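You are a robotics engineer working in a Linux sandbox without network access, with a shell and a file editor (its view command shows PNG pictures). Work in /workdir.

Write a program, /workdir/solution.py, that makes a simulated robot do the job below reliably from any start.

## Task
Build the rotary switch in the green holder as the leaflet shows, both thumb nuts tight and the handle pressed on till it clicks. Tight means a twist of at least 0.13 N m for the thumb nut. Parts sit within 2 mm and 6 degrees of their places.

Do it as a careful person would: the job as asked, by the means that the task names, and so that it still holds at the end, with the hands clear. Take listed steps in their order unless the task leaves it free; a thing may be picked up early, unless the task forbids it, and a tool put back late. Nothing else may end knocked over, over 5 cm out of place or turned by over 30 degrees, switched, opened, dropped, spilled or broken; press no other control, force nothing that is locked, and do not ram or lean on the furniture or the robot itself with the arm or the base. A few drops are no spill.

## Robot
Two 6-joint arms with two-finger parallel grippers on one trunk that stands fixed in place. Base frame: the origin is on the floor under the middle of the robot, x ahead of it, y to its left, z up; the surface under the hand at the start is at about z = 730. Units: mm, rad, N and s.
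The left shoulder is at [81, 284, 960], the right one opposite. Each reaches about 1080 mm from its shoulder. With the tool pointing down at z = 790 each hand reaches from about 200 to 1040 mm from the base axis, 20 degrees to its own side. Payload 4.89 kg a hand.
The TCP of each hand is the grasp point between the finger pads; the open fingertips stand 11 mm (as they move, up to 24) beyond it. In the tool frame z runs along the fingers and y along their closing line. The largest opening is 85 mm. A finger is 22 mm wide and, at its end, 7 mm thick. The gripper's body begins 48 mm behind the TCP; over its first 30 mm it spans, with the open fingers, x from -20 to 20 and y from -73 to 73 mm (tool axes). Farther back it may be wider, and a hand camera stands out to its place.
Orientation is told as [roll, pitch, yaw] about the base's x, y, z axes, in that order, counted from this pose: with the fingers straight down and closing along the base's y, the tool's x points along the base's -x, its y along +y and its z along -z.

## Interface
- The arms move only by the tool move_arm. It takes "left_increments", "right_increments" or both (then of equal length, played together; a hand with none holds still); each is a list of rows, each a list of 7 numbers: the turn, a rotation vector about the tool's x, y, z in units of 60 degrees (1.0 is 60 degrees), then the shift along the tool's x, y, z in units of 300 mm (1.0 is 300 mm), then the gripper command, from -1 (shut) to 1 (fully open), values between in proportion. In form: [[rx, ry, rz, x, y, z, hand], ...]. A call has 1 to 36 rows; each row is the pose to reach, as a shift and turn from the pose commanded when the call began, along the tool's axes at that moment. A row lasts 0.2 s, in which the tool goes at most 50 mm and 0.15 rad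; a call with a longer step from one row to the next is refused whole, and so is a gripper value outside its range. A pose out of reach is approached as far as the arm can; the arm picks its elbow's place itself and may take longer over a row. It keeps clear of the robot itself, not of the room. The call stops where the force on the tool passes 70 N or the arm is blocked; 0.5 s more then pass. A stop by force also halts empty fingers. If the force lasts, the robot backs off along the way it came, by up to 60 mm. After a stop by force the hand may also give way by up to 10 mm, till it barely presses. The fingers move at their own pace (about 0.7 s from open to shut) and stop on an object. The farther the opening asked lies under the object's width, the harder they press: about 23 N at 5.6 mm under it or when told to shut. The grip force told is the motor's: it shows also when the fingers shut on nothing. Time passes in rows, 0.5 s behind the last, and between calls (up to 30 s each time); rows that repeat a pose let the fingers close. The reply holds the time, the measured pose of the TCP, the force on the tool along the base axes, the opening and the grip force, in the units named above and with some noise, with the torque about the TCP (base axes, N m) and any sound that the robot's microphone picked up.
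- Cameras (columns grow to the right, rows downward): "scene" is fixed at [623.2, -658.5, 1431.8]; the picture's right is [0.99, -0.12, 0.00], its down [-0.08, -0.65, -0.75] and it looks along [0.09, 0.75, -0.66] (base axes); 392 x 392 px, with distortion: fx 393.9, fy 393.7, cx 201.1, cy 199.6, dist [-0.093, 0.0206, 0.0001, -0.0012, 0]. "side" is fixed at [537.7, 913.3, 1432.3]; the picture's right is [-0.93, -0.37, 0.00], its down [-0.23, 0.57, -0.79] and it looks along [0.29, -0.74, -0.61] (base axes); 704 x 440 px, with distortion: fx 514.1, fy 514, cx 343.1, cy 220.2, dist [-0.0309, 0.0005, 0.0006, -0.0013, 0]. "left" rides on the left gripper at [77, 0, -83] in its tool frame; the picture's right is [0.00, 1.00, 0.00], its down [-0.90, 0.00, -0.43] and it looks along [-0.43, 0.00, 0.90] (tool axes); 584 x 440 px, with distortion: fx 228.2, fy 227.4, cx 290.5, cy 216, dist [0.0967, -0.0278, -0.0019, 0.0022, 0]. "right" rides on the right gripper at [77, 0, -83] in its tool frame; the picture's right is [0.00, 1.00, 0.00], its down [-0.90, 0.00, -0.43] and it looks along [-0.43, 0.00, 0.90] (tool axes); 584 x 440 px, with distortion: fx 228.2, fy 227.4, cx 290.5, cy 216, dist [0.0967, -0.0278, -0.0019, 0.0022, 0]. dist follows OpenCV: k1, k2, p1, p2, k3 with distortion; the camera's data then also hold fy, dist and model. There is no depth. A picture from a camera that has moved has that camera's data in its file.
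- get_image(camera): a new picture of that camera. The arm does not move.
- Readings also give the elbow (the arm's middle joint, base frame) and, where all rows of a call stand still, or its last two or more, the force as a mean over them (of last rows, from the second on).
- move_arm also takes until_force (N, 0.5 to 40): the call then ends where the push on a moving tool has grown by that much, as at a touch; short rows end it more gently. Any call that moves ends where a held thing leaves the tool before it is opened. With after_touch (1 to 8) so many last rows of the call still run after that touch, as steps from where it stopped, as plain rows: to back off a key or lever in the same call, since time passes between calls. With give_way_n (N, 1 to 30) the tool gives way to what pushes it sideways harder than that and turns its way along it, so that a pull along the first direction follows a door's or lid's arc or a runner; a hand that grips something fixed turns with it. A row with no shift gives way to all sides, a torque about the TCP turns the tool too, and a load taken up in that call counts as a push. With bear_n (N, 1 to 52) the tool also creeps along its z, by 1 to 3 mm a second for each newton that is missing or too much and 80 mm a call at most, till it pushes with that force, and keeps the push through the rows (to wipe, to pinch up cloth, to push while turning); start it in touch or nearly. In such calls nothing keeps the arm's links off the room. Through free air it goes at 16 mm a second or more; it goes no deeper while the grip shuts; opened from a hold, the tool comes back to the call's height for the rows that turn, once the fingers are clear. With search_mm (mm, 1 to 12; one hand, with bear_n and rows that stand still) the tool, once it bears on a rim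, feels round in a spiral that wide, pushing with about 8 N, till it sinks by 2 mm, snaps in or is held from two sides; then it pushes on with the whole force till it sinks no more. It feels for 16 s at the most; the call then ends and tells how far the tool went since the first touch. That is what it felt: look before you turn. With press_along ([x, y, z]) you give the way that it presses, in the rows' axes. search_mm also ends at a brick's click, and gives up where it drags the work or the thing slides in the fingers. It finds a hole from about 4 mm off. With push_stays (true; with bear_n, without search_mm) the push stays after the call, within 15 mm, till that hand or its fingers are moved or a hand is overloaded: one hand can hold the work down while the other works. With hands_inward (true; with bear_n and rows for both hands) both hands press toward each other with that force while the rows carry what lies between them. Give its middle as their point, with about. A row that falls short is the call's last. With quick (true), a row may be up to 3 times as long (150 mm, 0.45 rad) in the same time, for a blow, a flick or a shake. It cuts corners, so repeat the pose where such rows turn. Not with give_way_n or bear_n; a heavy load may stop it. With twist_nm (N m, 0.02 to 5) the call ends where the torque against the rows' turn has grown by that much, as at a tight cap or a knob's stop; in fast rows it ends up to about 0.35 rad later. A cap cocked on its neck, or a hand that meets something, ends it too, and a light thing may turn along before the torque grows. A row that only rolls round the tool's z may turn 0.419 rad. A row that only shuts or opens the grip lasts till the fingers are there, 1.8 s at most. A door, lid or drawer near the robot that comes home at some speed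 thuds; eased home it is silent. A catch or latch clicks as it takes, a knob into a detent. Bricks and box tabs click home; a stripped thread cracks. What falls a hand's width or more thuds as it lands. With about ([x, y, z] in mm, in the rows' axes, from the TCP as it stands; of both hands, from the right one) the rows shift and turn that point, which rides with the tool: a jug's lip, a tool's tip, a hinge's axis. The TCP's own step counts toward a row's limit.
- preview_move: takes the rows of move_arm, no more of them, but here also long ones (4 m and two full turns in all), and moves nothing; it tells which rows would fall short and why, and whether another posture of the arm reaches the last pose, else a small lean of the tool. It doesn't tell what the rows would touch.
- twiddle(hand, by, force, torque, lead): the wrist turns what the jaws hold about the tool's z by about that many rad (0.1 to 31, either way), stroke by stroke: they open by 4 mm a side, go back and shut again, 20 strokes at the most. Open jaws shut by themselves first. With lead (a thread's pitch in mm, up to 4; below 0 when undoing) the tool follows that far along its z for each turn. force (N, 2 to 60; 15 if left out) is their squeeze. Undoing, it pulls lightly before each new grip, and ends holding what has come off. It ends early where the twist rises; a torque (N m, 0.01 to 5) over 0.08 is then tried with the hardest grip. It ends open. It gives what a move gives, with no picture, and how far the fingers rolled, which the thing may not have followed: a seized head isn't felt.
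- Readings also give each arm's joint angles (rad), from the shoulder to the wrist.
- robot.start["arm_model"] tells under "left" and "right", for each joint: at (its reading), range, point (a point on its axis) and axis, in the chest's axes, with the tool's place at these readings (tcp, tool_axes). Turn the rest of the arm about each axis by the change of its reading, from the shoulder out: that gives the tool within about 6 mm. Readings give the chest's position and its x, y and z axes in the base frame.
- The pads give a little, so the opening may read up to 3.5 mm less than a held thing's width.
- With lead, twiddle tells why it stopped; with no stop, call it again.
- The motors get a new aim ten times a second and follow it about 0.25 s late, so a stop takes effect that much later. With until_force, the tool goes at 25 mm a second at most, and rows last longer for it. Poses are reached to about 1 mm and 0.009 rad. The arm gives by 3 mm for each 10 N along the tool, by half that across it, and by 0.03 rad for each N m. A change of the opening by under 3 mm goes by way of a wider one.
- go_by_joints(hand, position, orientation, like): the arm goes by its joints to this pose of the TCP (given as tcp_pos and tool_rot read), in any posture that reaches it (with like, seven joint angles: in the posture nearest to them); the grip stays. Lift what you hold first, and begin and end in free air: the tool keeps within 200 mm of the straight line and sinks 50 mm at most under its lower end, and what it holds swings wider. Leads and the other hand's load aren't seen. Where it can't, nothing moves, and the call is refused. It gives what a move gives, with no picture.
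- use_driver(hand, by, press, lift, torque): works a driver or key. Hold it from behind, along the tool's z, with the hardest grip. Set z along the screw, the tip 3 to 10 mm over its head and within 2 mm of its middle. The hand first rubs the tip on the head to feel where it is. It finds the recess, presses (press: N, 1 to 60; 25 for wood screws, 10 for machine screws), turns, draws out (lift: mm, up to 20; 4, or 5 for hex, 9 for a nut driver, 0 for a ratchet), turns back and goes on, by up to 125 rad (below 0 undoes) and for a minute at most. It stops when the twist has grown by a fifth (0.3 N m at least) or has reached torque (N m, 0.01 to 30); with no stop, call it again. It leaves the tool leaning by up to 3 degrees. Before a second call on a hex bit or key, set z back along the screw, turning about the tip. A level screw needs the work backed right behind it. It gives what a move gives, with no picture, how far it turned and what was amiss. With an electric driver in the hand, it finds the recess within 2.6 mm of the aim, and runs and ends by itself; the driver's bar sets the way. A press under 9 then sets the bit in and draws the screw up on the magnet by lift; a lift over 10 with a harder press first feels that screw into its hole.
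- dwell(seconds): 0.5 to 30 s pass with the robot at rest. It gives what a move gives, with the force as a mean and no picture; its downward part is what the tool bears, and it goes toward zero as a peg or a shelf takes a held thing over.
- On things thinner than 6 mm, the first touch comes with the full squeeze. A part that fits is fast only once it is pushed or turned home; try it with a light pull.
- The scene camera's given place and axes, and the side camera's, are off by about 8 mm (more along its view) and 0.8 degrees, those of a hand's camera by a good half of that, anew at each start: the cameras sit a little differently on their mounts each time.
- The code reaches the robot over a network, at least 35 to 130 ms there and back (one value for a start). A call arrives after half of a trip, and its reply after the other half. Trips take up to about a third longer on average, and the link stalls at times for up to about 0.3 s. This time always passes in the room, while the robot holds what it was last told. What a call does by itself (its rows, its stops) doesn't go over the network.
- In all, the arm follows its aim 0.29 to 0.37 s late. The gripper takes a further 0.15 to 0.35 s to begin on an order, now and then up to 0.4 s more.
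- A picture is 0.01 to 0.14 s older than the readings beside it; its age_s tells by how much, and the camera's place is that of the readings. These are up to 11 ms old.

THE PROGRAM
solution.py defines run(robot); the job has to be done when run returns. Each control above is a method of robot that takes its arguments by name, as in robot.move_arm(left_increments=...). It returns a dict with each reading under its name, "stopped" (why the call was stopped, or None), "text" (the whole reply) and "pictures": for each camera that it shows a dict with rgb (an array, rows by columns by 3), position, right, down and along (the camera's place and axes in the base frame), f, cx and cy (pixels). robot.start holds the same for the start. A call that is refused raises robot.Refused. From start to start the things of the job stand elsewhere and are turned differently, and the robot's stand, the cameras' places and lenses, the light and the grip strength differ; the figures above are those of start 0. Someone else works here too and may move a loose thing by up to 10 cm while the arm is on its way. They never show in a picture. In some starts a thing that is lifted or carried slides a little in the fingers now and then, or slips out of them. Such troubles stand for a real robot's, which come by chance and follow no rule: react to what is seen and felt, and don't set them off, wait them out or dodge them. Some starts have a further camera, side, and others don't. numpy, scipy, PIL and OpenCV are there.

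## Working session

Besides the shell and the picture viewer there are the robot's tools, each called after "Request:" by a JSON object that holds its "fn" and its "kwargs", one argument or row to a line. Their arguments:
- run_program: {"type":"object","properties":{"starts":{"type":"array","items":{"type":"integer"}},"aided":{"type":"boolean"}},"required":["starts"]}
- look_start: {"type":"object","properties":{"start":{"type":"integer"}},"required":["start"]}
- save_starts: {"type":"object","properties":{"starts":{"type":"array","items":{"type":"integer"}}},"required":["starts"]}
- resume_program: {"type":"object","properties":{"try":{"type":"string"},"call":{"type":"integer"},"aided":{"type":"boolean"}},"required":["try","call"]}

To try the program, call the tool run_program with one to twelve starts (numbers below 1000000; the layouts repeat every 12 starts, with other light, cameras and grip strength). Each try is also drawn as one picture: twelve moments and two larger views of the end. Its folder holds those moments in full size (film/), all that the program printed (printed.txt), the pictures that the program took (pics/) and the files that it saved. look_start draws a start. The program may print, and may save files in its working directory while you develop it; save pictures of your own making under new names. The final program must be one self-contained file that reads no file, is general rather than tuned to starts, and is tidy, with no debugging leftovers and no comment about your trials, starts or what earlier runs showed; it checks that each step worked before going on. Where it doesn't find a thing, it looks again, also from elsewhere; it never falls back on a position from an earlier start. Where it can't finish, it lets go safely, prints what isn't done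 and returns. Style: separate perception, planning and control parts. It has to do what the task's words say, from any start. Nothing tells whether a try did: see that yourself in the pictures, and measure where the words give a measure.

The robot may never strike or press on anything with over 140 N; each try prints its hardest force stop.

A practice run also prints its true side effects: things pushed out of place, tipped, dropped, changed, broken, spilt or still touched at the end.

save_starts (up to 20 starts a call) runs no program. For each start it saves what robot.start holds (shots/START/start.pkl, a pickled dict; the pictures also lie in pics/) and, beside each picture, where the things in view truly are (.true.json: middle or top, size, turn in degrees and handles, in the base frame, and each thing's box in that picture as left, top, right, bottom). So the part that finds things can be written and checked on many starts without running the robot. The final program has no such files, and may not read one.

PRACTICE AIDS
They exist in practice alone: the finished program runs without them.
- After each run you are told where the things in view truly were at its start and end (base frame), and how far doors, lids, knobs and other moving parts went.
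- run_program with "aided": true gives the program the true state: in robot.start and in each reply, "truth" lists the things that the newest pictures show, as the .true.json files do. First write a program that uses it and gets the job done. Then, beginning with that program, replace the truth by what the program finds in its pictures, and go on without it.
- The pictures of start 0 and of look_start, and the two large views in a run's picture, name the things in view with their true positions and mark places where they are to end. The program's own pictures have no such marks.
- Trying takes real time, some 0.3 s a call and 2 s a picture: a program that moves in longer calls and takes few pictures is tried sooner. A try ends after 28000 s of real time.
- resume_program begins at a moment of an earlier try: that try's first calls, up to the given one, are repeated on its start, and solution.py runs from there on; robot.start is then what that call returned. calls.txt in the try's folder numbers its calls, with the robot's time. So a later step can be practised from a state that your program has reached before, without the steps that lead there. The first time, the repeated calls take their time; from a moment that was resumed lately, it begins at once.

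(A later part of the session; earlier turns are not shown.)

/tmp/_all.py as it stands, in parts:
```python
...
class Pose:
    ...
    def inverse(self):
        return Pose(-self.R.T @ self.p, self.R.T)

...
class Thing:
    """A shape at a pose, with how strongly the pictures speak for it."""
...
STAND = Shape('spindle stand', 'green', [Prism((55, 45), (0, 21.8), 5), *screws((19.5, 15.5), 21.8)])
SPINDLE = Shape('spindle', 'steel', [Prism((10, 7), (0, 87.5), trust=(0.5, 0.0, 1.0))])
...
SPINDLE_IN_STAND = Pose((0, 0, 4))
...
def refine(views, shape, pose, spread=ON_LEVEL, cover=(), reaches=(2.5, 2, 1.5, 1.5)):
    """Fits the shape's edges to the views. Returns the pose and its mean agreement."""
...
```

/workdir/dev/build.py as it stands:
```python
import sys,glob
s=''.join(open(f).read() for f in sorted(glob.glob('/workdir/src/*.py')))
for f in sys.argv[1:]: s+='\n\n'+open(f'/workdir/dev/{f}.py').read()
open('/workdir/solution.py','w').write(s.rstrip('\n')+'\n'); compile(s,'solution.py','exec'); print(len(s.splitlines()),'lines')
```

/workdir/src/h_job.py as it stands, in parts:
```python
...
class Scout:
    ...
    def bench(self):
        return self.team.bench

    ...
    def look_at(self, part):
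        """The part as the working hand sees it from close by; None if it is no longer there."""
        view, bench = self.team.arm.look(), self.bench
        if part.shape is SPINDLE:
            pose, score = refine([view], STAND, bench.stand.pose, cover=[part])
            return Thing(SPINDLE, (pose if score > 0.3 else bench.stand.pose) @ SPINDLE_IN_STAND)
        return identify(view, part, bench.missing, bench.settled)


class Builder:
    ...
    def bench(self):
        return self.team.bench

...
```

Request:
{"fn": "run_program", "kwargs": {
  "starts": [14,17]
}}

```text
start 14: the program ran to its end; ended at 289 s after 102 calls; force stops 0; side effects: none; picture: runs/015_start14/film.png
truly, at the start (base frame, mm): rear plate middle [706.0, 354.0, 771.0], turned 150.0 degrees; flat spindle middle [755.0, -80.0, 778.0], turned -90.0 degrees; contact deck middle [573.0, 352.0, 737.0], turned 46.0 degrees; red cam middle [670.0, 199.0, 735.0], turned 89.0 degrees; contact bridge middle [563.0, -116.0, 735.0], turned -67.0 degrees; contact bridge middle [349.0, -163.0, 735.0], turned -50.0 degrees; contact deck middle [755.0, 41.0, 737.0], turned 13.0 degrees; yellow cam middle [583.0, -354.0, 735.0], turned 126.0 degrees; contact bridge middle [866.0, -223.0, 735.0], turned 52.0 degrees; contact bridge middle [595.0, -100.0, 735.0], turned 151.0 degrees; contact deck middle [831.0, 441.0, 737.0], turned 80.0 degrees; blue cam middle [537.0, -190.0, 735.0], turned 43.0 degrees; contact bridge middle [384.0, -251.0, 735.0], turned 59.0 degrees; contact bridge middle [537.0, -35.0, 735.0], turned -147.0 degrees; front plate middle [743.0, 202.0, 738.0], turned 161.0 degrees; marking plate middle [540.0, 67.0, 734.0], turned -75.0 degrees
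truly, at the end (base frame, mm): rear plate middle [640.0, 55.0, 781.0], turned 90.0 degrees; flat spindle middle [755.0, -80.0, 778.0], turned -90.0 degrees; contact deck middle [573.0, 352.0, 737.0], turned 46.0 degrees; red cam middle [670.0, 199.0, 735.0], turned 89.0 degrees; contact bridge middle [563.0, -116.0, 735.0], turned -67.0 degrees; contact bridge middle [349.0, -163.0, 735.0], turned -50.0 degrees; contact deck middle [755.0, 41.0, 737.0], turned 13.0 degrees; yellow cam middle [583.0, -354.0, 735.0], turned 126.0 degrees; contact bridge middle [866.0, -223.0, 735.0], turned 52.0 degrees; contact bridge middle [595.0, -100.0, 735.0], turned 151.0 degrees; contact deck middle [831.0, 441.0, 737.0], turned 80.0 degrees; blue cam middle [537.0, -190.0, 735.0], turned 43.0 degrees; contact bridge middle [384.0, -251.0, 735.0], turned 59.0 degrees; contact bridge middle [537.0, -35.0, 735.0], turned -147.0 degrees; front plate middle [743.0, 202.0, 738.0], turned 161.0 degrees; marking plate middle [540.0, 67.0, 734.0], turned -75.0 degrees
Giving up: the spindle could not be fitted. Not done: spindle, deck 1, red cam, bridge 1, bridge 2, deck 2, yellow cam, bridge 3, bridge 4, deck 3, blue cam, bridge 5, bridge 6, front plate, thumb nut 1, thumb nut 2, marking plate, handle.

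start 17: the program ran to its end; ended at 300 s after 101 calls; force stops 0; side effects: none; picture: runs/015_start17/film.png
truly, at the start (base frame, mm): rear plate middle [636.0, -32.0, 771.0], turned -46.0 degrees; flat spindle middle [855.0, -130.0, 778.0], turned -90.0 degrees; contact deck middle [620.0, 97.0, 737.0], turned 4.0 degrees; red cam middle [858.0, -67.0, 735.0], turned 66.0 degrees; contact bridge middle [722.0, -317.0, 735.0], turned -166.0 degrees; contact bridge middle [708.0, -427.0, 735.0], turned 100.0 degrees; contact deck middle [805.0, 187.0, 737.0], turned 67.0 degrees; yellow cam middle [748.0, -150.0, 735.0], turned 18.0 degrees; contact bridge middle [726.0, -240.0, 735.0], turned 71.0 degrees; contact bridge middle [506.0, -214.0, 735.0], turned -103.0 degrees; contact deck middle [858.0, 356.0, 737.0], turned -148.0 degrees; blue cam middle [848.0, 34.0, 735.0], turned 77.0 degrees; contact bridge middle [656.0, -161.0, 735.0], turned 26.0 degrees; contact bridge middle [682.0, -126.0, 735.0], turned 167.0 degrees; front plate middle [580.0, 378.0, 738.0], turned -79.0 degrees; marking plate middle [624.0, 247.0, 734.0], turned -28.0 degrees
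truly, at the end (base frame, mm): rear plate middle [740.0, 5.0, 781.0], turned 90.0 degrees; flat spindle middle [855.0, -130.0, 778.0], turned -90.0 degrees; contact deck middle [620.0, 97.0, 737.0], turned 4.0 degrees; red cam middle [858.0, -67.0, 735.0], turned 66.0 degrees; contact bridge middle [722.0, -317.0, 735.0], turned -166.0 degrees; contact bridge middle [708.0, -427.0, 735.0], turned 100.0 degrees; contact deck middle [805.0, 187.0, 737.0], turned 67.0 degrees; yellow cam middle [748.0, -150.0, 735.0], turned 18.0 degrees; contact bridge middle [726.0, -240.0, 735.0], turned 71.0 degrees; contact bridge middle [506.0, -214.0, 735.0], turned -103.0 degrees; contact deck middle [858.0, 356.0, 737.0], turned -148.0 degrees; blue cam middle [848.0, 34.0, 735.0], turned 77.0 degrees; contact bridge middle [656.0, -161.0, 735.0], turned 26.0 degrees; contact bridge middle [682.0, -126.0, 735.0], turned 167.0 degrees; front plate middle [580.0, 378.0, 738.0], turned -79.0 degrees; marking plate middle [624.0, 247.0, 734.0], turned -28.0 degrees
Giving up: the spindle could not be fitted. Not done: spindle, deck 1, red cam, bridge 1, bridge 2, deck 2, yellow cam, bridge 3, bridge 4, deck 3, blue cam, bridge 5, bridge 6, front plate, thumb nut 1, thumb nut 2, marking plate, handle.
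```

```bash
cd /workdir/runs; grep -v -E "^\S+ \S+      [lr] (travel|view|_over|park|use)" 015_start14/log.txt | cut -c1-220 | head -90
```

```text
[4 18]   LOOK 001_setup_overview
[7 27]   LOOK 002_setup_calibrate
[9 32]   LOOK 003_setup_calibrate
[11 36]   LOOK 004_setup_calibrate
[13 41]   LOOK 005_setup_calibrate
[15 45]   LOOK 006_setup_calibrate
[17 50]   LOOK 007_setup_calibrate
[17 50]  CAL [640.28  55.04 730.  ] yaw 90.0 [0.55 3.13 0.33] [-0.17 -0.29  0.29]
[19 59]   LOOK 008_setup_tile_views
[21 64]   LOOK 009_setup_tile_views
[23 68]   LOOK 010_setup_tile_views
[25 75]   LOOK 011_setup_tile_views
[27 79]   LOOK 012_setup_tile_views
[29 84]   LOOK 013_setup_tile_views
[32 98]   LOOK 014_setup_overview
[34 104]   LOOK 015_setup_calibrate
[36 108]   LOOK 016_setup_calibrate
[38 113]   LOOK 017_setup_calibrate
[40 117]   LOOK 018_setup_calibrate
[42 122]   LOOK 019_setup_calibrate
[44 126]   LOOK 020_setup_calibrate
[44 126]  CAL [640.3  55.1 730. ] yaw 90.0 [ 1.75 -1.15 11.71] [-0.18  0.39 -0.01]
[47 139]   LOOK 021_setup_tile_views
[49 143]   LOOK 022_setup_tile_views
[51 148]   LOOK 023_setup_tile_views
[53 154]   LOOK 024_setup_tile_views
[55 159]   LOOK 025_setup_tile_views
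[57 163]   LOOK 026_setup_tile_views
[57 163]  NOTE leaflet [178.5  -1.5   4.5] 0.71 stand [755.08 -79.9  730.  ] yaw 89.9
[57 163]      marking plate [539.94  66.97 730.  ] yaw 105.2 0.75 
[57 163]      deck [572.45 351.82 730.  ] yaw 46.4 0.71 
[57 163]      blue cam [ 537.32 -190.35  730.  ] yaw 42.8 0.71 
[57 163]      deck [754.96  41.3  730.  ] yaw 13.0 0.69 
[57 163]      red cam [670.5 199.  730. ] yaw -91.2 0.68 
[57 163]      thumb nut [ 665.84 -234.29  730.  ] yaw 0.5 0.63 
[57 163]      yellow cam [ 583.05 -354.11  730.  ] yaw -54.2 0.62 
[57 163]      front plate [743.41 202.31 730.  ] yaw 160.5 0.62 
[57 163]      rear plate [705.71 354.14 730.  ] yaw 149.9 0.59 
[57 163]      bridge [537.22 -35.32 730.  ] yaw 32.7 0.57 
[57 163]      handle [ 774.7  -165.78  730.  ] yaw 64.7 0.54 
[57 163]      bridge [595.49 -99.31 730.  ] yaw -29.3 0.53 
[57 163]      bridge [ 562.69 -115.78  730.  ] yaw -66.6 0.52 
[57 163]      bridge [ 384.23 -250.71  730.  ] yaw 58.3 0.49 
[57 163]      bridge [ 866.39 -222.21  730.  ] yaw 52.9 0.49 
[57 163]      deck [831.54 440.94 730.  ] yaw 80.2 0.44 
[57 163]      bridge [ 348.83 -162.9   730.  ] yaw -49.6 0.44 
[57 163]      thumb nut [ 579.32 -352.92  730.  ] yaw -0.6 0.39 unused
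[57 163]      rear plate [830.83 440.32 730.  ] yaw 80.3 0.39 unused
[57 163]      rear plate [754.95  42.31 730.  ] yaw 13.0 0.38 unused
[57 163]      thumb nut [ 661.77 -336.16  730.  ] yaw 0.4 0.38 
[57 163]      front plate [832.72 441.85 730.  ] yaw 80.5 0.37 unused
[57 163]      marking plate [523.09  62.57 730.  ] yaw 105.1 0.37 unused
[57 163]      front plate [756.33  39.24 730.  ] yaw 14.2 0.34 unused
[57 163] STEP rear plate cpu 64
[57 163]  TAKE rear plate [705.71 354.14 730.  ] yaw 149.9 0.59 left Grip(along='y', width=56, tip=9.5, offset=0.0, pivot=52) pitch 0.0 open 78
[60 209]      l _take/travel 26  p [706.1 353.9 855. ] F [ 0.  -0.3 -0.4] T [ 0.    0.02 -0.01] gap 78.4 0.1 
[61 209]   LOOK 027_rearplate_look_at
[61 209]   SEEN ('rear plate', '[ 0.36  0.13 -0.  ] [-0.    0.    0.16]', 0.58)
[62 214]      l _take/feel 5 {'until_force': 6} p [704.4 354.8 760.7] F [ 0.6 -0.5 -0.6] T [ 0.   -0.03  0.  ] gap 78.4 0.0 
[63 215]      l _take/settle 1  p [706.6 353.5 758.6] F [ 1.   0.3 -0.1] T [ 0.01  0.03 -0.03] gap 78.4 0.1 
[64 216]      l _take/settle 1  p [706.5 353.5 758.6] F [0.  0.1 0.4] T [0.   0.03 0.02] gap 78.4 0.0 
[65 217]      l _take/settle 1  p [706.5 353.5 758.7] F [-1.1 -0.4 -0.3] T [ 0.02  0.   -0.01] gap 78.4 0.1 
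[66 218]      l _take/settle 1  p [705.9 354.4 758.7] F [-0.2  0.4 -1.1] T [0.   0.   0.02] gap 78.4 0.1 
[67 220]      l _take/set_gap 1  p [706.  354.5 758.7] F [0.8 0.2 0.1] T [-0.03 -0.05  0.02] gap 56.0 26.1 
[68 221]      l _take/shift 3  p [706.3 355.9 771.8] F [ 0.4  1.  -1.2] T [-0.01  0.03 -0.02] gap 56.0 26.4 
[69 227]      l _fit/travel 23  p [640.2  55.3 785.6] F [-0.2  0.  -1.1] T [-0.02 -0.01  0.01] gap 56.0 26.1 
[70 227]   LOOK 028_rearplate_fit
[70 227]   HELD rear plate [0.66 0.   0.02] [-0.    0.17 -0.  ] 0.47 as is 0.28 seat moved [0. 0. 0.] [0. 0. 0.]
[71 228]      l _slide_in/feel 3 {'until_force': 6} p [640.1  55.3 777.9] F [ 0.5 -0.1 -0.5] T [ 0.01 -0.01 -0.01] gap 56.0 26.1 
[71 228]    over [-0.08 -0.06  9.2 ]
[72 230]      l _slide_in/feel 3 {'until_force': 6} p [640.2  55.1 768.7] F [-0.5 -0.3  0.2] T [0.02 0.03 0.  ] gap 56.0 25.6 stopped in row 3 (left hand): force
[72 230]    over [-0.03 -0.2   0.  ]
[73 231]      l let_go/set_gap 1  p [640.2  55.2 768.7] F [ 0.  -1.  -0.4] T [ 0.01  0.03 -0.02] gap 61.6 0.1 
[74 234]      l _fit/shift 10  p [640.1  55.9 872.7] F [-0.4  0.1 -0.9] T [ 0.01  0.02 -0.01] gap 61.6 0.1 
[75 235]      l _check_fitted/set_gap 1  p [640.   55.9 872.7] F [-1.  -0.2  0.1] T [ 0.    0.02 -0.02] gap 85.3 0.1 
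[76 235]   LOOK 029_rearplate_check_fitted
[76 235]   PLACED rear plate [ 0.29 -0.28 -0.89] [-0.32  0.67  0.24] 0.55
[76 235] STEP spindle cpu 65
[76 235]  TAKE spindle [755.08 -79.9  734.  ] yaw 89.9 1.0 left Grip(along='x', width=10, tip=66, offset=0.0, pivot=10.0) pitch 0.0 open 32
[77 242]      l _take/travel 22  p [755.9 -79.7 869.8] F [-0.1 -0.4 -0.5] T [ 0.   -0.01 -0.02] gap 32.2 0.0 
[78 242]   LOOK 030_spindle_look_at
[78 242]   SEEN ('spindle', '[ 0.16  0.23 -0.  ] [   0.      0.   -179.64]', 1.0)
[78 242] STEP spindle cpu 66
[78 242]  TAKE spindle [755.31 -80.06 734.  ] yaw 90.2 1.0 left Grip(along='x', width=10, tip=66, offset=0.0, pivot=10.0) pitch 0.0 open 32
[79 245]      l _take/travel 10  p [755.4 -79.9 869.7] F [0.4 0.3 0.1] T [ 0.   -0.02  0.01] gap 32.2 0.0 
[80 245]   LOOK 031_spindle_look_at
[80 245]   SEEN ('spindle', '[-0.03 -0.14  0.  ] [  0.     0.   179.87]', 1.0)
[80 245] STEP spindle cpu 66
[80 245]  TAKE spindle [755.17 -80.03 734.  ] yaw 90.1 1.0 left Grip(along='x', width=10, tip=66, offset=0.0, pivot=10.0) pitch 0.0 open 32
[81 248]      l _take/travel 10  p [755.4 -79.9 869.7] F [ 0.3 -0.9  0.8] T [ 0.01 -0.02 -0.02] gap 32.2 0.0 
```

```bash
cd /workdir; ls -l --time-style=full-iso runs/015_start1*/v/001* runs/015_start1*/log.txt | cut -c30-; python - <<'E'
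p='/workdir/src/h_job.py'; s=open(p).read()
s=s.replace('''            pose, score = refine([view], STAND, bench.stand.pose, cover=[part])
            return Thing(SPINDLE, (pose if score > 0.3 else bench.stand.pose) @ SPINDLE_IN_STAND)
''','''            pose, score = refine([view], STAND, part.pose @ SPINDLE_IN_STAND.inverse(), cover=[part])
            return Thing(SPINDLE, pose @ SPINDLE_IN_STAND) if score > 0.3 else part
''')
open(p,'w').write(s)
E
cd dev; python build.py x_log x_nut
```

```text
98 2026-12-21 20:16:56.137872145 +0000 runs/015_start14/log.txt
15 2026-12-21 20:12:28.327247104 +0000 runs/015_start14/v/001_setup_overview.pkl
09 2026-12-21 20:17:30.753874203 +0000 runs/015_start17/log.txt
08 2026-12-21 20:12:31.589856420 +0000 runs/015_start17/v/001_setup_overview.pkl
1782 lines
```

Request:
{"fn": "run_program", "kwargs": {
  "starts": [14,17]
}}

```text
start 14: the program ran to its end; ended at 1271 s after 492 calls; force stops 0; side effects: none; picture: runs/016_start14/film.png
truly, at the start (base frame, mm): rear plate middle [706.0, 354.0, 771.0], turned 150.0 degrees; flat spindle middle [755.0, -80.0, 778.0], turned -90.0 degrees; contact deck middle [573.0, 352.0, 737.0], turned 46.0 degrees; red cam middle [670.0, 199.0, 735.0], turned 89.0 degrees; contact bridge middle [563.0, -116.0, 735.0], turned -67.0 degrees; contact bridge middle [349.0, -163.0, 735.0], turned -50.0 degrees; contact deck middle [755.0, 41.0, 737.0], turned 13.0 degrees; yellow cam middle [583.0, -354.0, 735.0], turned 126.0 degrees; contact bridge middle [866.0, -223.0, 735.0], turned 52.0 degrees; contact bridge middle [595.0, -100.0, 735.0], turned 151.0 degrees; contact deck middle [831.0, 441.0, 737.0], turned 80.0 degrees; blue cam middle [537.0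, -190.0, 735.0], turned 43.0 degrees; contact bridge middle [384.0, -251.0, 735.0], turned 59.0 degrees; contact bridge middle [537.0, -35.0, 735.0], turned -147.0 degrees; front plate middle [743.0, 202.0, 738.0], turned 161.0 degrees; marking plate middle [540.0, 67.0, 734.0], turned -75.0 degrees
truly, at the end (base frame, mm): rear plate middle [640.0, 55.0, 781.0], turned 90.0 degrees; flat spindle middle [640.0, 55.0, 789.0], turned -89.0 degrees; contact deck middle [640.0, 56.0, 765.0], turned -90.0 degrees; red cam middle [640.0, 55.0, 774.0], turned 91.0 degrees; contact bridge middle [621.0, 56.0, 774.0], turned -90.0 degrees; contact bridge middle [349.0, -163.0, 735.0], turned -50.0 degrees; contact deck middle [639.0, 56.0, 780.0], turned -90.0 degrees; yellow cam middle [640.0, 55.0, 789.0], turned 91.0 degrees; contact bridge middle [866.0, -223.0, 735.0], turned 52.0 degrees; contact bridge middle [549.0, 138.0, 735.0], turned -90.0 degrees; contact deck middle [831.0, 441.0, 737.0], turned 80.0 degrees; blue cam middle [537.0, -190.0, 735.0], turned 43.0 degrees; contact bridge middle [384.0, -251.0, 735.0], turned 59.0 degrees; contact bridge middle [658.0, 55.0, 774.0], turned 90.0 degrees; front plate middle [743.0, 202.0, 738.0], turned 161.0 degrees; marking plate middle [540.0, 67.0, 734.0], turned -75.0 degrees
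bridge 3: the bridge does not go into its seat
bridge 3: the bridge does not go into its seat
bridge 3: the bridge does not go into its seat
bridge 3: the bridge does not go into its seat
bridge 3: the bridge does not go into its seat
bridge 3: the bridge does not go into its seat
bridge 3: the bridge does not go into its seat
bridge 3: the bridge does not go into its seat
bridge 3: the bridge does not go into its seat
Giving up: the bridge 3 could not be fitted. Not done: bridge 3, bridge 4, deck 3, blue cam, bridge 5, bridge 6, front plate, thumb nut 1, thumb nut 2, marking plate, handle.

start 17: the program ran to its end; ended at 1396 s after 378 calls; force stops 0; side effects: none; picture: runs/016_start17/film.png
truly, at the start (base frame, mm): rear plate middle [636.0, -32.0, 771.0], turned -46.0 degrees; flat spindle middle [855.0, -130.0, 778.0], turned -90.0 degrees; contact deck middle [620.0, 97.0, 737.0], turned 4.0 degrees; red cam middle [858.0, -67.0, 735.0], turned 66.0 degrees; contact bridge middle [722.0, -317.0, 735.0], turned -166.0 degrees; contact bridge middle [708.0, -427.0, 735.0], turned 100.0 degrees; contact deck middle [805.0, 187.0, 737.0], turned 67.0 degrees; yellow cam middle [748.0, -150.0, 735.0], turned 18.0 degrees; contact bridge middle [726.0, -240.0, 735.0], turned 71.0 degrees; contact bridge middle [506.0, -214.0, 735.0], turned -103.0 degrees; contact deck middle [858.0, 356.0, 737.0], turned -148.0 degrees; blue cam middle [848.0, 34.0, 735.0], turned 77.0 degrees; contact bridge middle [656.0, -161.0, 735.0], turned 26.0 degrees; contact bridge middle [682.0, -126.0, 735.0], turned 167.0 degrees; front plate middle [580.0, 378.0, 738.0], turned -79.0 degrees; marking plate middle [624.0, 247.0, 734.0], turned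 -28.0 degrees
truly, at the end (base frame, mm): rear plate middle [740.0, 5.0, 781.0], turned 90.0 degrees; flat spindle middle [855.0, -130.0, 778.0], turned -87.0 degrees; contact deck middle [620.0, 97.0, 737.0], turned 4.0 degrees; red cam middle [858.0, -67.0, 735.0], turned 66.0 degrees; contact bridge middle [722.0, -317.0, 735.0], turned -166.0 degrees; contact bridge middle [708.0, -427.0, 735.0], turned 100.0 degrees; contact deck middle [805.0, 187.0, 737.0], turned 67.0 degrees; yellow cam middle [748.0, -150.0, 735.0], turned 18.0 degrees; contact bridge middle [726.0, -240.0, 735.0], turned 71.0 degrees; contact bridge middle [506.0, -214.0, 735.0], turned -103.0 degrees; contact deck middle [858.0, 356.0, 737.0], turned -148.0 degrees; blue cam middle [848.0, 34.0, 735.0], turned 77.0 degrees; contact bridge middle [656.0, -161.0, 735.0], turned 26.0 degrees; contact bridge middle [682.0, -126.0, 735.0], turned 167.0 degrees; front plate middle [580.0, 378.0, 738.0], turned -79.0 degrees; marking plate middle [624.0, 247.0, 734.0], turned -28.0 degrees
spindle: the spindle left the fingers
Giving up: the spindle could not be fitted. Not done: spindle, deck 1, red cam, bridge 1, bridge 2, deck 2, yellow cam, bridge 3, bridge 4, deck 3, blue cam, bridge 5, bridge 6, front plate, thumb nut 1, thumb nut 2, marking plate, handle.
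```

```bash
cd /workdir/runs; awk '/STEP spindle/{f=1} f' 016_start17/log.txt | cut -c1-260 | head -22; echo; grep -E "STEP|SEEN|HELD|PLACED|search" 016_start14/log.txt | cut -c1-200 | head -56
```

```text
[75 230] STEP spindle cpu 63
[75 230]  TAKE spindle [ 854.83 -130.58  734.  ] yaw 90.0 1.0 right Grip(along='x', width=10, tip=66, offset=0.0, pivot=10.0) pitch 0.0 open 32
[76 236]      r _take/travel 22  p [ 854.3 -129.8  870. ] F [-0.4  0.4  0. ] T [ 0.01 -0.01  0.  ] gap 31.7 0.0 
[77 236]   LOOK 030_spindle_look_at
[77 236]   SEEN ('spindle', '[0.1  0.27 0.  ] [ 0.   -0.    0.08]', 1.0)
[78 238]      r _take/settle 1  p [ 854.6 -130.8  870.1] F [0.2 0.4 0.5] T [-0.01 -0.01  0.01] gap 31.7 0.0 
[79 240]      r _take/feel 4 {'until_force': 6} p [ 856.  -131.1  824.6] F [ 0.3 -0.2  1. ] T [0.03 0.01 0.02] gap 31.7 0.1 
[80 241]      r _take/settle 1  p [ 856.  -131.1  824.7] F [ 0.4 -0.6 -0.5] T [-0.03  0.02  0.03] gap 31.7 0.0 
[81 242]      r _take/settle 1  p [ 855.5 -131.3  824.4] F [ 0.3 -0.1  0.3] T [-0.01  0.02  0.02] gap 31.7 0.1 
[82 243]      r _take/settle 1  p [ 854.8 -130.4  824.5] F [-0.8  0.   0.3] T [-0.04 -0.01  0.02] gap 31.7 0.0 
[83 245]      r _take/set_gap 1  p [ 854.8 -130.4  824.5] F [0.3 0.  0.6] T [ 0.   -0.01  0.01] gap 10.1 27.8 
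[84 247]      r _take/shift 4  p [ 854.4 -130.3  849.8] F [-0.1  0.4 -0.3] T [0.   0.01 0.01] gap 0.2 22.9 stopped in row 4 (right hand): the held thing left the tool; the commanded pose is now the measured one
[84 247]  RECOVER Trouble('the spindle left the fingers')
[85 248]      r let_go/set_gap 1  p [ 854.4 -130.3  849.8] F [ 0.7 -0.5  0.5] T [-0.04  0.03 -0.01] gap 8.3 0.0 
[86 250]      r _recover/shift 5  p [ 854.4 -130.1  879.6] F [-1.2  0.   0.5] T [ 0.02 -0.01 -0.01] gap 8.3 0.1 
[87 255]      r view/travel 16  p [ 890.1 -167.2  876.5] F [-0.9  0.1 -0.1] T [ 0.02  0.   -0.01] gap 84.8 0.1 
[88 255]   LOOK 031_spindle_look_round
[89 261]      r view/travel 26  p [874.3 -81.8 876.9] F [ 0.2 -0.4 -1.1] T [ 0.01 -0.04  0.  ] gap 85.2 0.1 
[90 261]   LOOK 032_spindle_look_round
[90 261]  NOTE leaflet [163.5  -4.5   4.5] 0.71 stand [ 854.83 -130.58  730.  ] yaw 90.0
[90 261]      marking plate [624.04 246.81 730.  ] yaw 152.5 0.78 
[90 261]      yellow cam [ 748.11 -150.59  730.  ] yaw 18.1 0.76 

[57 162] STEP rear plate cpu 62
[61 208]   SEEN ('rear plate', '[ 0.32 -0.02 -0.  ] [-0.    0.    0.26]', 0.58)
[68 224]   HELD rear plate [ 0.54  0.   -0.28] [-0.    0.23 -0.  ] 0.51 as is 0.39 seat moved [0. 0. 0.] [0. 0. 0.]
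[79 238]   PLACED rear plate [-0.04 -0.74 -0.85] [-0.43 -0.14 -0.1 ] 0.51
[79 238] STEP spindle cpu 63
[81 244]   SEEN ('spindle', '[ 0.22  0.03 -0.  ] [ 0.   -0.    0.17]', 1.0)
[86 255]   HELD spindle [-0.    0.37 -2.32] [-1.71  0.    0.  ] 0.27 as is 0.24 seat moved [0. 0. 0.] [0. 0. 0.]
[98 269]   PLACED spindle [-0.32 -0.37 -0.06] [-0.52  0.06 -0.52] 0.33
[98 269] STEP deck 1 cpu 64
[100 276]   SEEN ('deck', '[ 0.36 -0.33  0.  ] [ 0.   -0.   -0.11]', 0.73)
[107 291]   HELD deck 1 [-0.08  0.    0.08] [-0.   -0.24 -0.  ] 0.69 as is 0.69 seat moved [0. 0. 0.] [0. 0. 0.]
[115 304]   PLACED deck [-0.57  0.1   0.24] [-0.04 -0.05  0.11] 0.71
[115 304] STEP red cam cpu 65
[117 310]   SEEN ('red cam', '[ 0.33  0.13 -0.  ] [-0.    0.   -1.17]', 0.72)
[126 324]   HELD red cam [ 1.98  0.   -1.92] [ 0.   -0.43  0.  ] 0.56 as is 0.51 seat moved [0. 0. 0.] [0. 0. 0.]
[136 339]   PLACED red cam [-0.22 -0.08  0.27] [ 0.19 -0.68  1.29] 0.45
[136 339] STEP bridge 1 cpu 66
[138 344]   SEEN ('bridge', '[ 0.05  0.34 -0.  ] [-0.   -0.   -0.06]', 0.57)
[146 359]   HELD bridge 1 [-0.    1.62 -1.81] [ 0.4 -0.  -0. ] 0.42 as is 0.4 seat moved [ 0.83  0.04 -0.  ] [0.   0.   0.18]
[156 373]   PLACED bridge [ 0.38 -0.52  0.01] [ 1.82  0.45 -0.79] 0.37
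[156 373] STEP bridge 2 cpu 67
[159 384]   SEEN ('bridge', '[0.22 0.48 0.  ] [ 0.   -0.    0.48]', 0.53)
[170 400]   HELD bridge 2 [ 0.    2.24 -3.45] [-2.99 -0.    0.  ] 0.38 as is 0.34 seat moved [-0.47  0.6   0.  ] [-0.   -0.    0.19]
[182 416]   PLACED bridge [ 0.16 -0.44 -0.6 ] [-3.53 -0.33  1.81] 0.34
[182 416] STEP deck 2 cpu 69
[184 421]   SEEN ('deck', '[ 0.21 -0.14 -0.  ] [ 0.   -0.   -0.04]', 0.75)
[193 437]   HELD deck 2 [ 0.04  0.   -0.11] [-0. -0. -0.] 0.69 as is 0.69 seat moved [0. 0. 0.] [0. 0. 0.]
[205 454]   PLACED deck [ 0.36 -0.02 -0.11] [-0.17 -0.2   0.33] 0.71
[205 454] STEP yellow cam cpu 70
[208 468]   SEEN ('yellow cam', '[-0.17 -0.03 -0.  ] [-0.   -0.    0.11]', 0.73)
[217 483]   HELD yellow cam [0.   0.2  0.22] [ 0.21 -0.    0.  ] 0.69 as is 0.67 seat moved [0. 0. 0.] [0. 0. 0.]
[226 496]   PLACED yellow cam [-0.27  0.2   0.02] [0.98 0.06 0.05] 0.65
[226 496] STEP bridge 3 cpu 71
[228 502]   SEEN ('bridge', '[-0.11  0.13 -0.  ] [-0.    0.    0.44]', 0.58)
[235 514]   HELD bridge 3 [-0.   -1.07  1.08] [-2.54 -0.    0.  ] 0.47 as is 0.45 seat moved [ 0.34  0.05 -0.  ] [-0.    0.    0.24]
[243 537]      r _slide_in/search_downward 3 {'bear_n': 8, 'search_mm': 3, 'press_along': [0.0029999955000020243, -0.003999971333403367, 0.9999875000500413]} p [653.1  52.5 817.6] F [0.7 1.5 0.3] T [ 
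[248 559]      r _slide_in/search_downward 3 {'bear_n': 8, 'search_mm': 4.5, 'press_along': [0.0019999986666669337, 0.002999989500013025, 0.9999935000130418]} p [650.3  57.  818.5] F [-2.8  1.   9.5] 
[254 574] STEP bridge 3 cpu 72
[257 583]   SEEN ('bridge', '[-0.09  1.38  0.  ] [-0.    0.    0.19]', 0.52)
[262 594]   HELD bridge 3 [ 0.    0.52 -0.51] [-2.19 -0.    0.  ] 0.47 as is 0.46 seat moved [-0.02 -0.04 -0.  ] [-0.   0.   0.5]
[267 617]      r _slide_in/search_downward 3 {'bear_n': 8, 'search_mm': 3, 'press_along': [-0.0019999986666669333, 1.6940658945086007e-21, 0.9999980000006667]} p [650.5  53.3 817.8] F [ 4.4 -0.5  7.3]
[276 643]      r _slide_in/search_downward 3 {'bear_n': 8, 'search_mm': 4.5, 'press_along': [-0.0019999986666669333, 0.003999981333365865, 0.9999900000273332]} p [657.8  60.2 818.4] F [-3.3 -0.6  6.9]
[282 657] STEP bridge 3 cpu 74
[285 667]   SEEN ('bridge', '[ 0.18  1.08 -0.  ] [-0.    0.   -0.97]', 0.52)
[294 681]   HELD bridge 3 [-0.   -0.77  0.73] [-1.95 -0.    0.  ] 0.51 as is 0.55 seat moved [-0.73  0.57 -0.  ] [-0.    0.    0.46]
[301 706]      r _slide_in/search_downward 3 {'bear_n': 8, 'search_mm': 3, 'press_along': [4.235164736271502e-22, 0.0019999986666669333, 0.9999980000006667]} p [654.1  55.8 817.5] F [-1.7  1.5  8. ] T
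[307 729]      r _slide_in/search_downward 3 {'bear_n': 8, 'search_mm': 4.5, 'press_along': [0.0009999998333333415, -0.0029999940000044, 0.9999950000056668]} p [657.2  52.4 818. ] F [0.  2.1 6.1] T [ 
[313 744] STEP bridge 3 cpu 75
[316 754]   SEEN ('bridge', '[ 0.41 -0.58  0.  ] [-0.    0.   -0.22]', 0.48)
[325 768]   HELD bridge 3 [-0.    1.22 -1.47] [-2.65 -0.    0.  ] 0.5 as is 0.48 seat moved [ 0.67  0.13 -0.  ] [-0.   -0.    0.25]
[330 792]      r _slide_in/search_downward 3 {'bear_n': 8, 'search_mm': 3, 'press_along': [-0.001999998666666933, 0.0019999946666709335, 0.9999960000053333]} p [651.5  56.8 817.4] F [-0.9 -2.1  9.2] T
[335 814]      r _slide_in/search_downward 3 {'bear_n': 8, 'search_mm': 4.5, 'press_along': [0.0019999986666669337, -0.008999860500741075, 0.9999575003550404]} p [656.   52.3 817.1] F [ 2.7 -2.4  8.5]
[341 828] STEP bridge 3 cpu 77
[344 838]   SEEN ('bridge', '[-0.98 -2.31  0.  ] [ 0.   -0.   -0.18]', 0.51)
[351 850]   HELD bridge 3 [ 0.    2.26 -2.45] [-1.18 -0.    0.  ] 0.52 as is 0.51 seat moved [ 1.1  -1.19  0.  ] [0.   0.   0.06]
[357 875]      r _slide_in/search_downward 3 {'bear_n': 8, 'search_mm': 3, 'press_along': [0.0019999986666669333, 0.003999981333365866, 0.9999900000273332]} p [655.4  53.8 817.5] F [0.3 2.9 8. ] T [0.
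```

```bash
cd /workdir/runs; awk '/STEP bridge 3/{f=1} f' 016_start14/log.txt | cut -c1-260 | head -42 | grep -v settle
```

```text
[226 496] STEP bridge 3 cpu 71
[226 496]  TAKE bridge [595.46 -99.2  730.  ] yaw -29.1 0.54 right Grip(along='x', width=16, tip=5.5, offset=-6.5, pivot=10.0) pitch 0.0 open 38
[227 502]      r _take/travel 19  p [ 592.  -104.5  788.1] F [ 0.   0.4 -0.8] T [-0.02  0.   -0.02] gap 37.5 0.1 
[228 502]   LOOK 051_bridge3_look_at
[228 502]   SEEN ('bridge', '[-0.11  0.13 -0.  ] [-0.    0.    0.44]', 0.58)
[229 505]      r _take/feel 3 {'until_force': 6} p [ 592.5 -105.3  759.7] F [0.1 0.1 0.2] T [-0.01 -0.01  0.04] gap 37.5 0.0 
[232 508]      r _take/set_gap 1  p [ 591.9 -104.3  760.7] F [ 0.6  0.4 -0.8] T [0. 0. 0.] gap 15.9 26.3 
[233 510]      r _take/shift 3  p [ 592.1 -105.3  774.4] F [-0.9  0.3  0.3] T [ 0.02 -0.03  0.02] gap 15.9 25.7 
[234 514]      r _fit/travel 19  p [653.1  54.8 873.3] F [ 0.8 -0.3  0. ] T [0. 0. 0.] gap 15.9 25.5 
[235 514]   LOOK 052_bridge3_fit
[235 514]   HELD bridge 3 [-0.   -1.07  1.08] [-2.54 -0.    0.  ] 0.47 as is 0.45 seat moved [ 0.34  0.05 -0.  ] [-0.    0.    0.24]
[236 518]      r _slide_in/feel 4 {'until_force': 6} p [654.4  54.2 821.1] F [-0.2  0.7 -0.3] T [ 0.   -0.04 -0.01] gap 15.9 25.8 
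[241 522]    over [0.04 0.64 7.11]
[242 524]      r _slide_in/feel 3 {'until_force': 6} p [652.8  55.5 818. ] F [ 0.5 -0.5  0.7] T [-0.02  0.01 -0.03] gap 15.9 26.2 stopped in row 2 (right hand): force
[242 524]    over [-0.16  0.89  3.81]
[243 537]      r _slide_in/search_downward 3 {'bear_n': 8, 'search_mm': 3, 'press_along': [0.0029999955000020243, -0.003999971333403367, 0.9999875000500413]} p [653.1  52.5 817.6] F [0.7 1.5 0.3] T [ 0.08  0.   -0.02] gap 15.9 25.4 the right tool went since th
[243 537]    over [ 0.04 -1.71  3.4 ]
[244 538]      r _slide_in/shift 3  p [653.2  52.4 824.9] F [ 0.3 -0.5  0.1] T [-0.03 -0.01  0.  ] gap 15.9 26.2 
[246 541]      r _slide_in/feel 3 {'until_force': 6} p [653.3  54.8 821.1] F [ 0.1 -0.5  0.5] T [-0.01  0.    0.03] gap 15.9 25.8 
[246 541]    over [ 0.31 -0.01  6.91]
[247 542]      r _slide_in/feel 3 {'until_force': 6} p [653.4  55.1 818.5] F [ 0.3 -0.1  1.3] T [ 0.    0.02 -0.03] gap 15.9 25.7 stopped in row 2 (right hand): force
[247 542]    over [0.41 0.29 4.31]
[248 559]      r _slide_in/search_downward 3 {'bear_n': 8, 'search_mm': 4.5, 'press_along': [0.0019999986666669337, 0.002999989500013025, 0.9999935000130418]} p [650.3  57.  818.5] F [-2.8  1.   9.5] T [0.   0.06 0.  ] gap 15.9 25.7 the right tool went since t
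[248 559]    over [-2.69  2.26  4.31]
[249 560]      r _slide_in/shift 3  p [650.4  56.3 820.5] F [-0.1  1.4  0.3] T [ 0.    0.03 -0.03] gap 15.9 26.0 
[249 560]  RECOVER Trouble('the bridge does not go into its seat')
[249 560]  PUT [550.28 135.09 730.  ] yaw 90.0
[250 566]      r _put_down/travel 24  p [574.2 119.7 787.8] F [ 0.3 -0.4 -0.2] T [ 0.    0.01 -0.03] gap 15.9 25.8 
[251 569]      r _put_down/travel 11  p [557.4 134.9 773.7] F [ 0.5 -0.9 -0.3] T [ 0.03 -0.03 -0.03] gap 15.9 25.5 
[252 571]      r _put_down/feel 3 {'until_force': 4} p [557.4 135.2 760.3] F [-0.5  0.8 -0.1] T [ 0.04 -0.01  0.  ] gap 15.9 26.4 stopped in row 2 (right hand): force
[253 572]      r let_go/set_gap 1  p [557.3 135.1 760.3] F [ 0.2 -0.6 -1.2] T [ 0.    0.02 -0.02] gap 30.0 0.1 
[254 574]      r _put_down/shift 4  p [557.  134.8 782.6] F [0.5 0.2 0. ] T [ 0.01  0.01 -0.01] gap 30.0 0.1 
[254 574] STEP bridge 3 cpu 72
[254 574]  TAKE bridge [550.28 135.09 730.  ] yaw 90.0 1.0 right Grip(along='x', width=16, tip=5.5, offset=-6.5, pivot=10.0) pitch 0.0 open 38
```

```bash
cd /workdir/runs; for d in 008_*; do echo $d $(ls -l --time-style=full-iso -tr $d/pics/* | awk '{print $7}' | cut -c1-8 | sed -n '1p;$p') $(stat -c %y $d/film.png | cut -c12-19); done; for d in 011* 014*; do echo $d $(ls -l --time-style=full-iso -tr $d/pics/* | awk '{print $7}' | cut -c1-8 | sed -n '1p;$p') $(stat -c %y $d/film.png | cut -c12-19) $(tail -1 $d/calls.txt); done;  ls -l --time-style=full-iso 016_start14/v/ | awk '{print $7,$9}' | cut -c1-8,19- | sed -n '26,62p' | paste - - -
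```

```text
008_start0 00:00:00 00:00:00 00:00:00
008_start1 00:00:00 00:00:00 00:00:00
008_start10 00:00:00 00:00:00 00:00:00
008_start11 00:00:00 00:00:00 00:00:00
008_start2 00:00:00 00:00:00 00:00:00
008_start3 00:00:00 00:00:00 00:00:00
008_start4 00:00:00 00:00:00 00:00:00
008_start5 00:00:00 00:00:00 00:00:00
008_start6 00:00:00 00:00:00 00:00:00
008_start7 00:00:00 00:00:00 00:00:00
008_start8 00:00:00 00:00:00 00:00:00
008_start9 00:00:00 00:00:00 00:00:00
011_start2 00:00:00 00:00:00 00:00:00 532 1119.8 s move_arm
014_start2 00:00:00 00:00:00 00:00:00 501 797.4 s move_arm
20:20:58 025_setup_tile_views.pkl	20:21:01 026_setup_tile_views.pkl	20:22:16 027_rearplate_look_at.pkl
20:22:30 028_rearplate_fit.pkl	20:22:41 029_rearplate_check_fitted.pkl	20:22:45 030_spindle_look_at.pkl
20:22:53 031_spindle_fit.pkl	20:23:03 032_spindle_check_fitted.pkl	20:23:07 033_deck1_look_at.pkl
20:23:23 034_deck1_fit.pkl	20:23:37 035_deck1_check_fitted.pkl	20:23:40 036_redcam_look_at.pkl
20:23:49 037_redcam_fit.pkl	20:24:00 038_redcam_check_fitted.pkl	20:24:03 039_bridge1_look_at.pkl
20:24:13 040_bridge1_fit.pkl	20:24:23 041_bridge1_check_fitted.pkl	20:24:29 042_bridge2_look_at.pkl
20:24:40 043_bridge2_fit.pkl	20:24:51 044_bridge2_check_fitted.pkl	20:24:55 045_deck2_look_at.pkl
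20:25:13 046_deck2_fit.pkl	20:25:35 047_deck2_check_fitted.pkl	20:25:44 048_yellowcam_look_at.pkl
20:25:56 049_yellowcam_fit.pkl	20:26:08 050_yellowcam_check_fitted.pkl	20:26:12 051_bridge3_look_at.pkl
20:26:21 052_bridge3_fit.pkl	20:28:18 053_bridge3_look_at.pkl	20:28:26 054_bridge3_fit.pkl
20:30:14 055_bridge3_look_at.pkl	20:30:24 056_bridge3_fit.pkl	20:32:19 057_bridge3_look_at.pkl
20:32:30 058_bridge3_fit.pkl	20:34:21 059_bridge3_look_at.pkl	20:34:30 060_bridge3_fit.pkl
20:36:37 061_bridge3_look_at.pkl		
```

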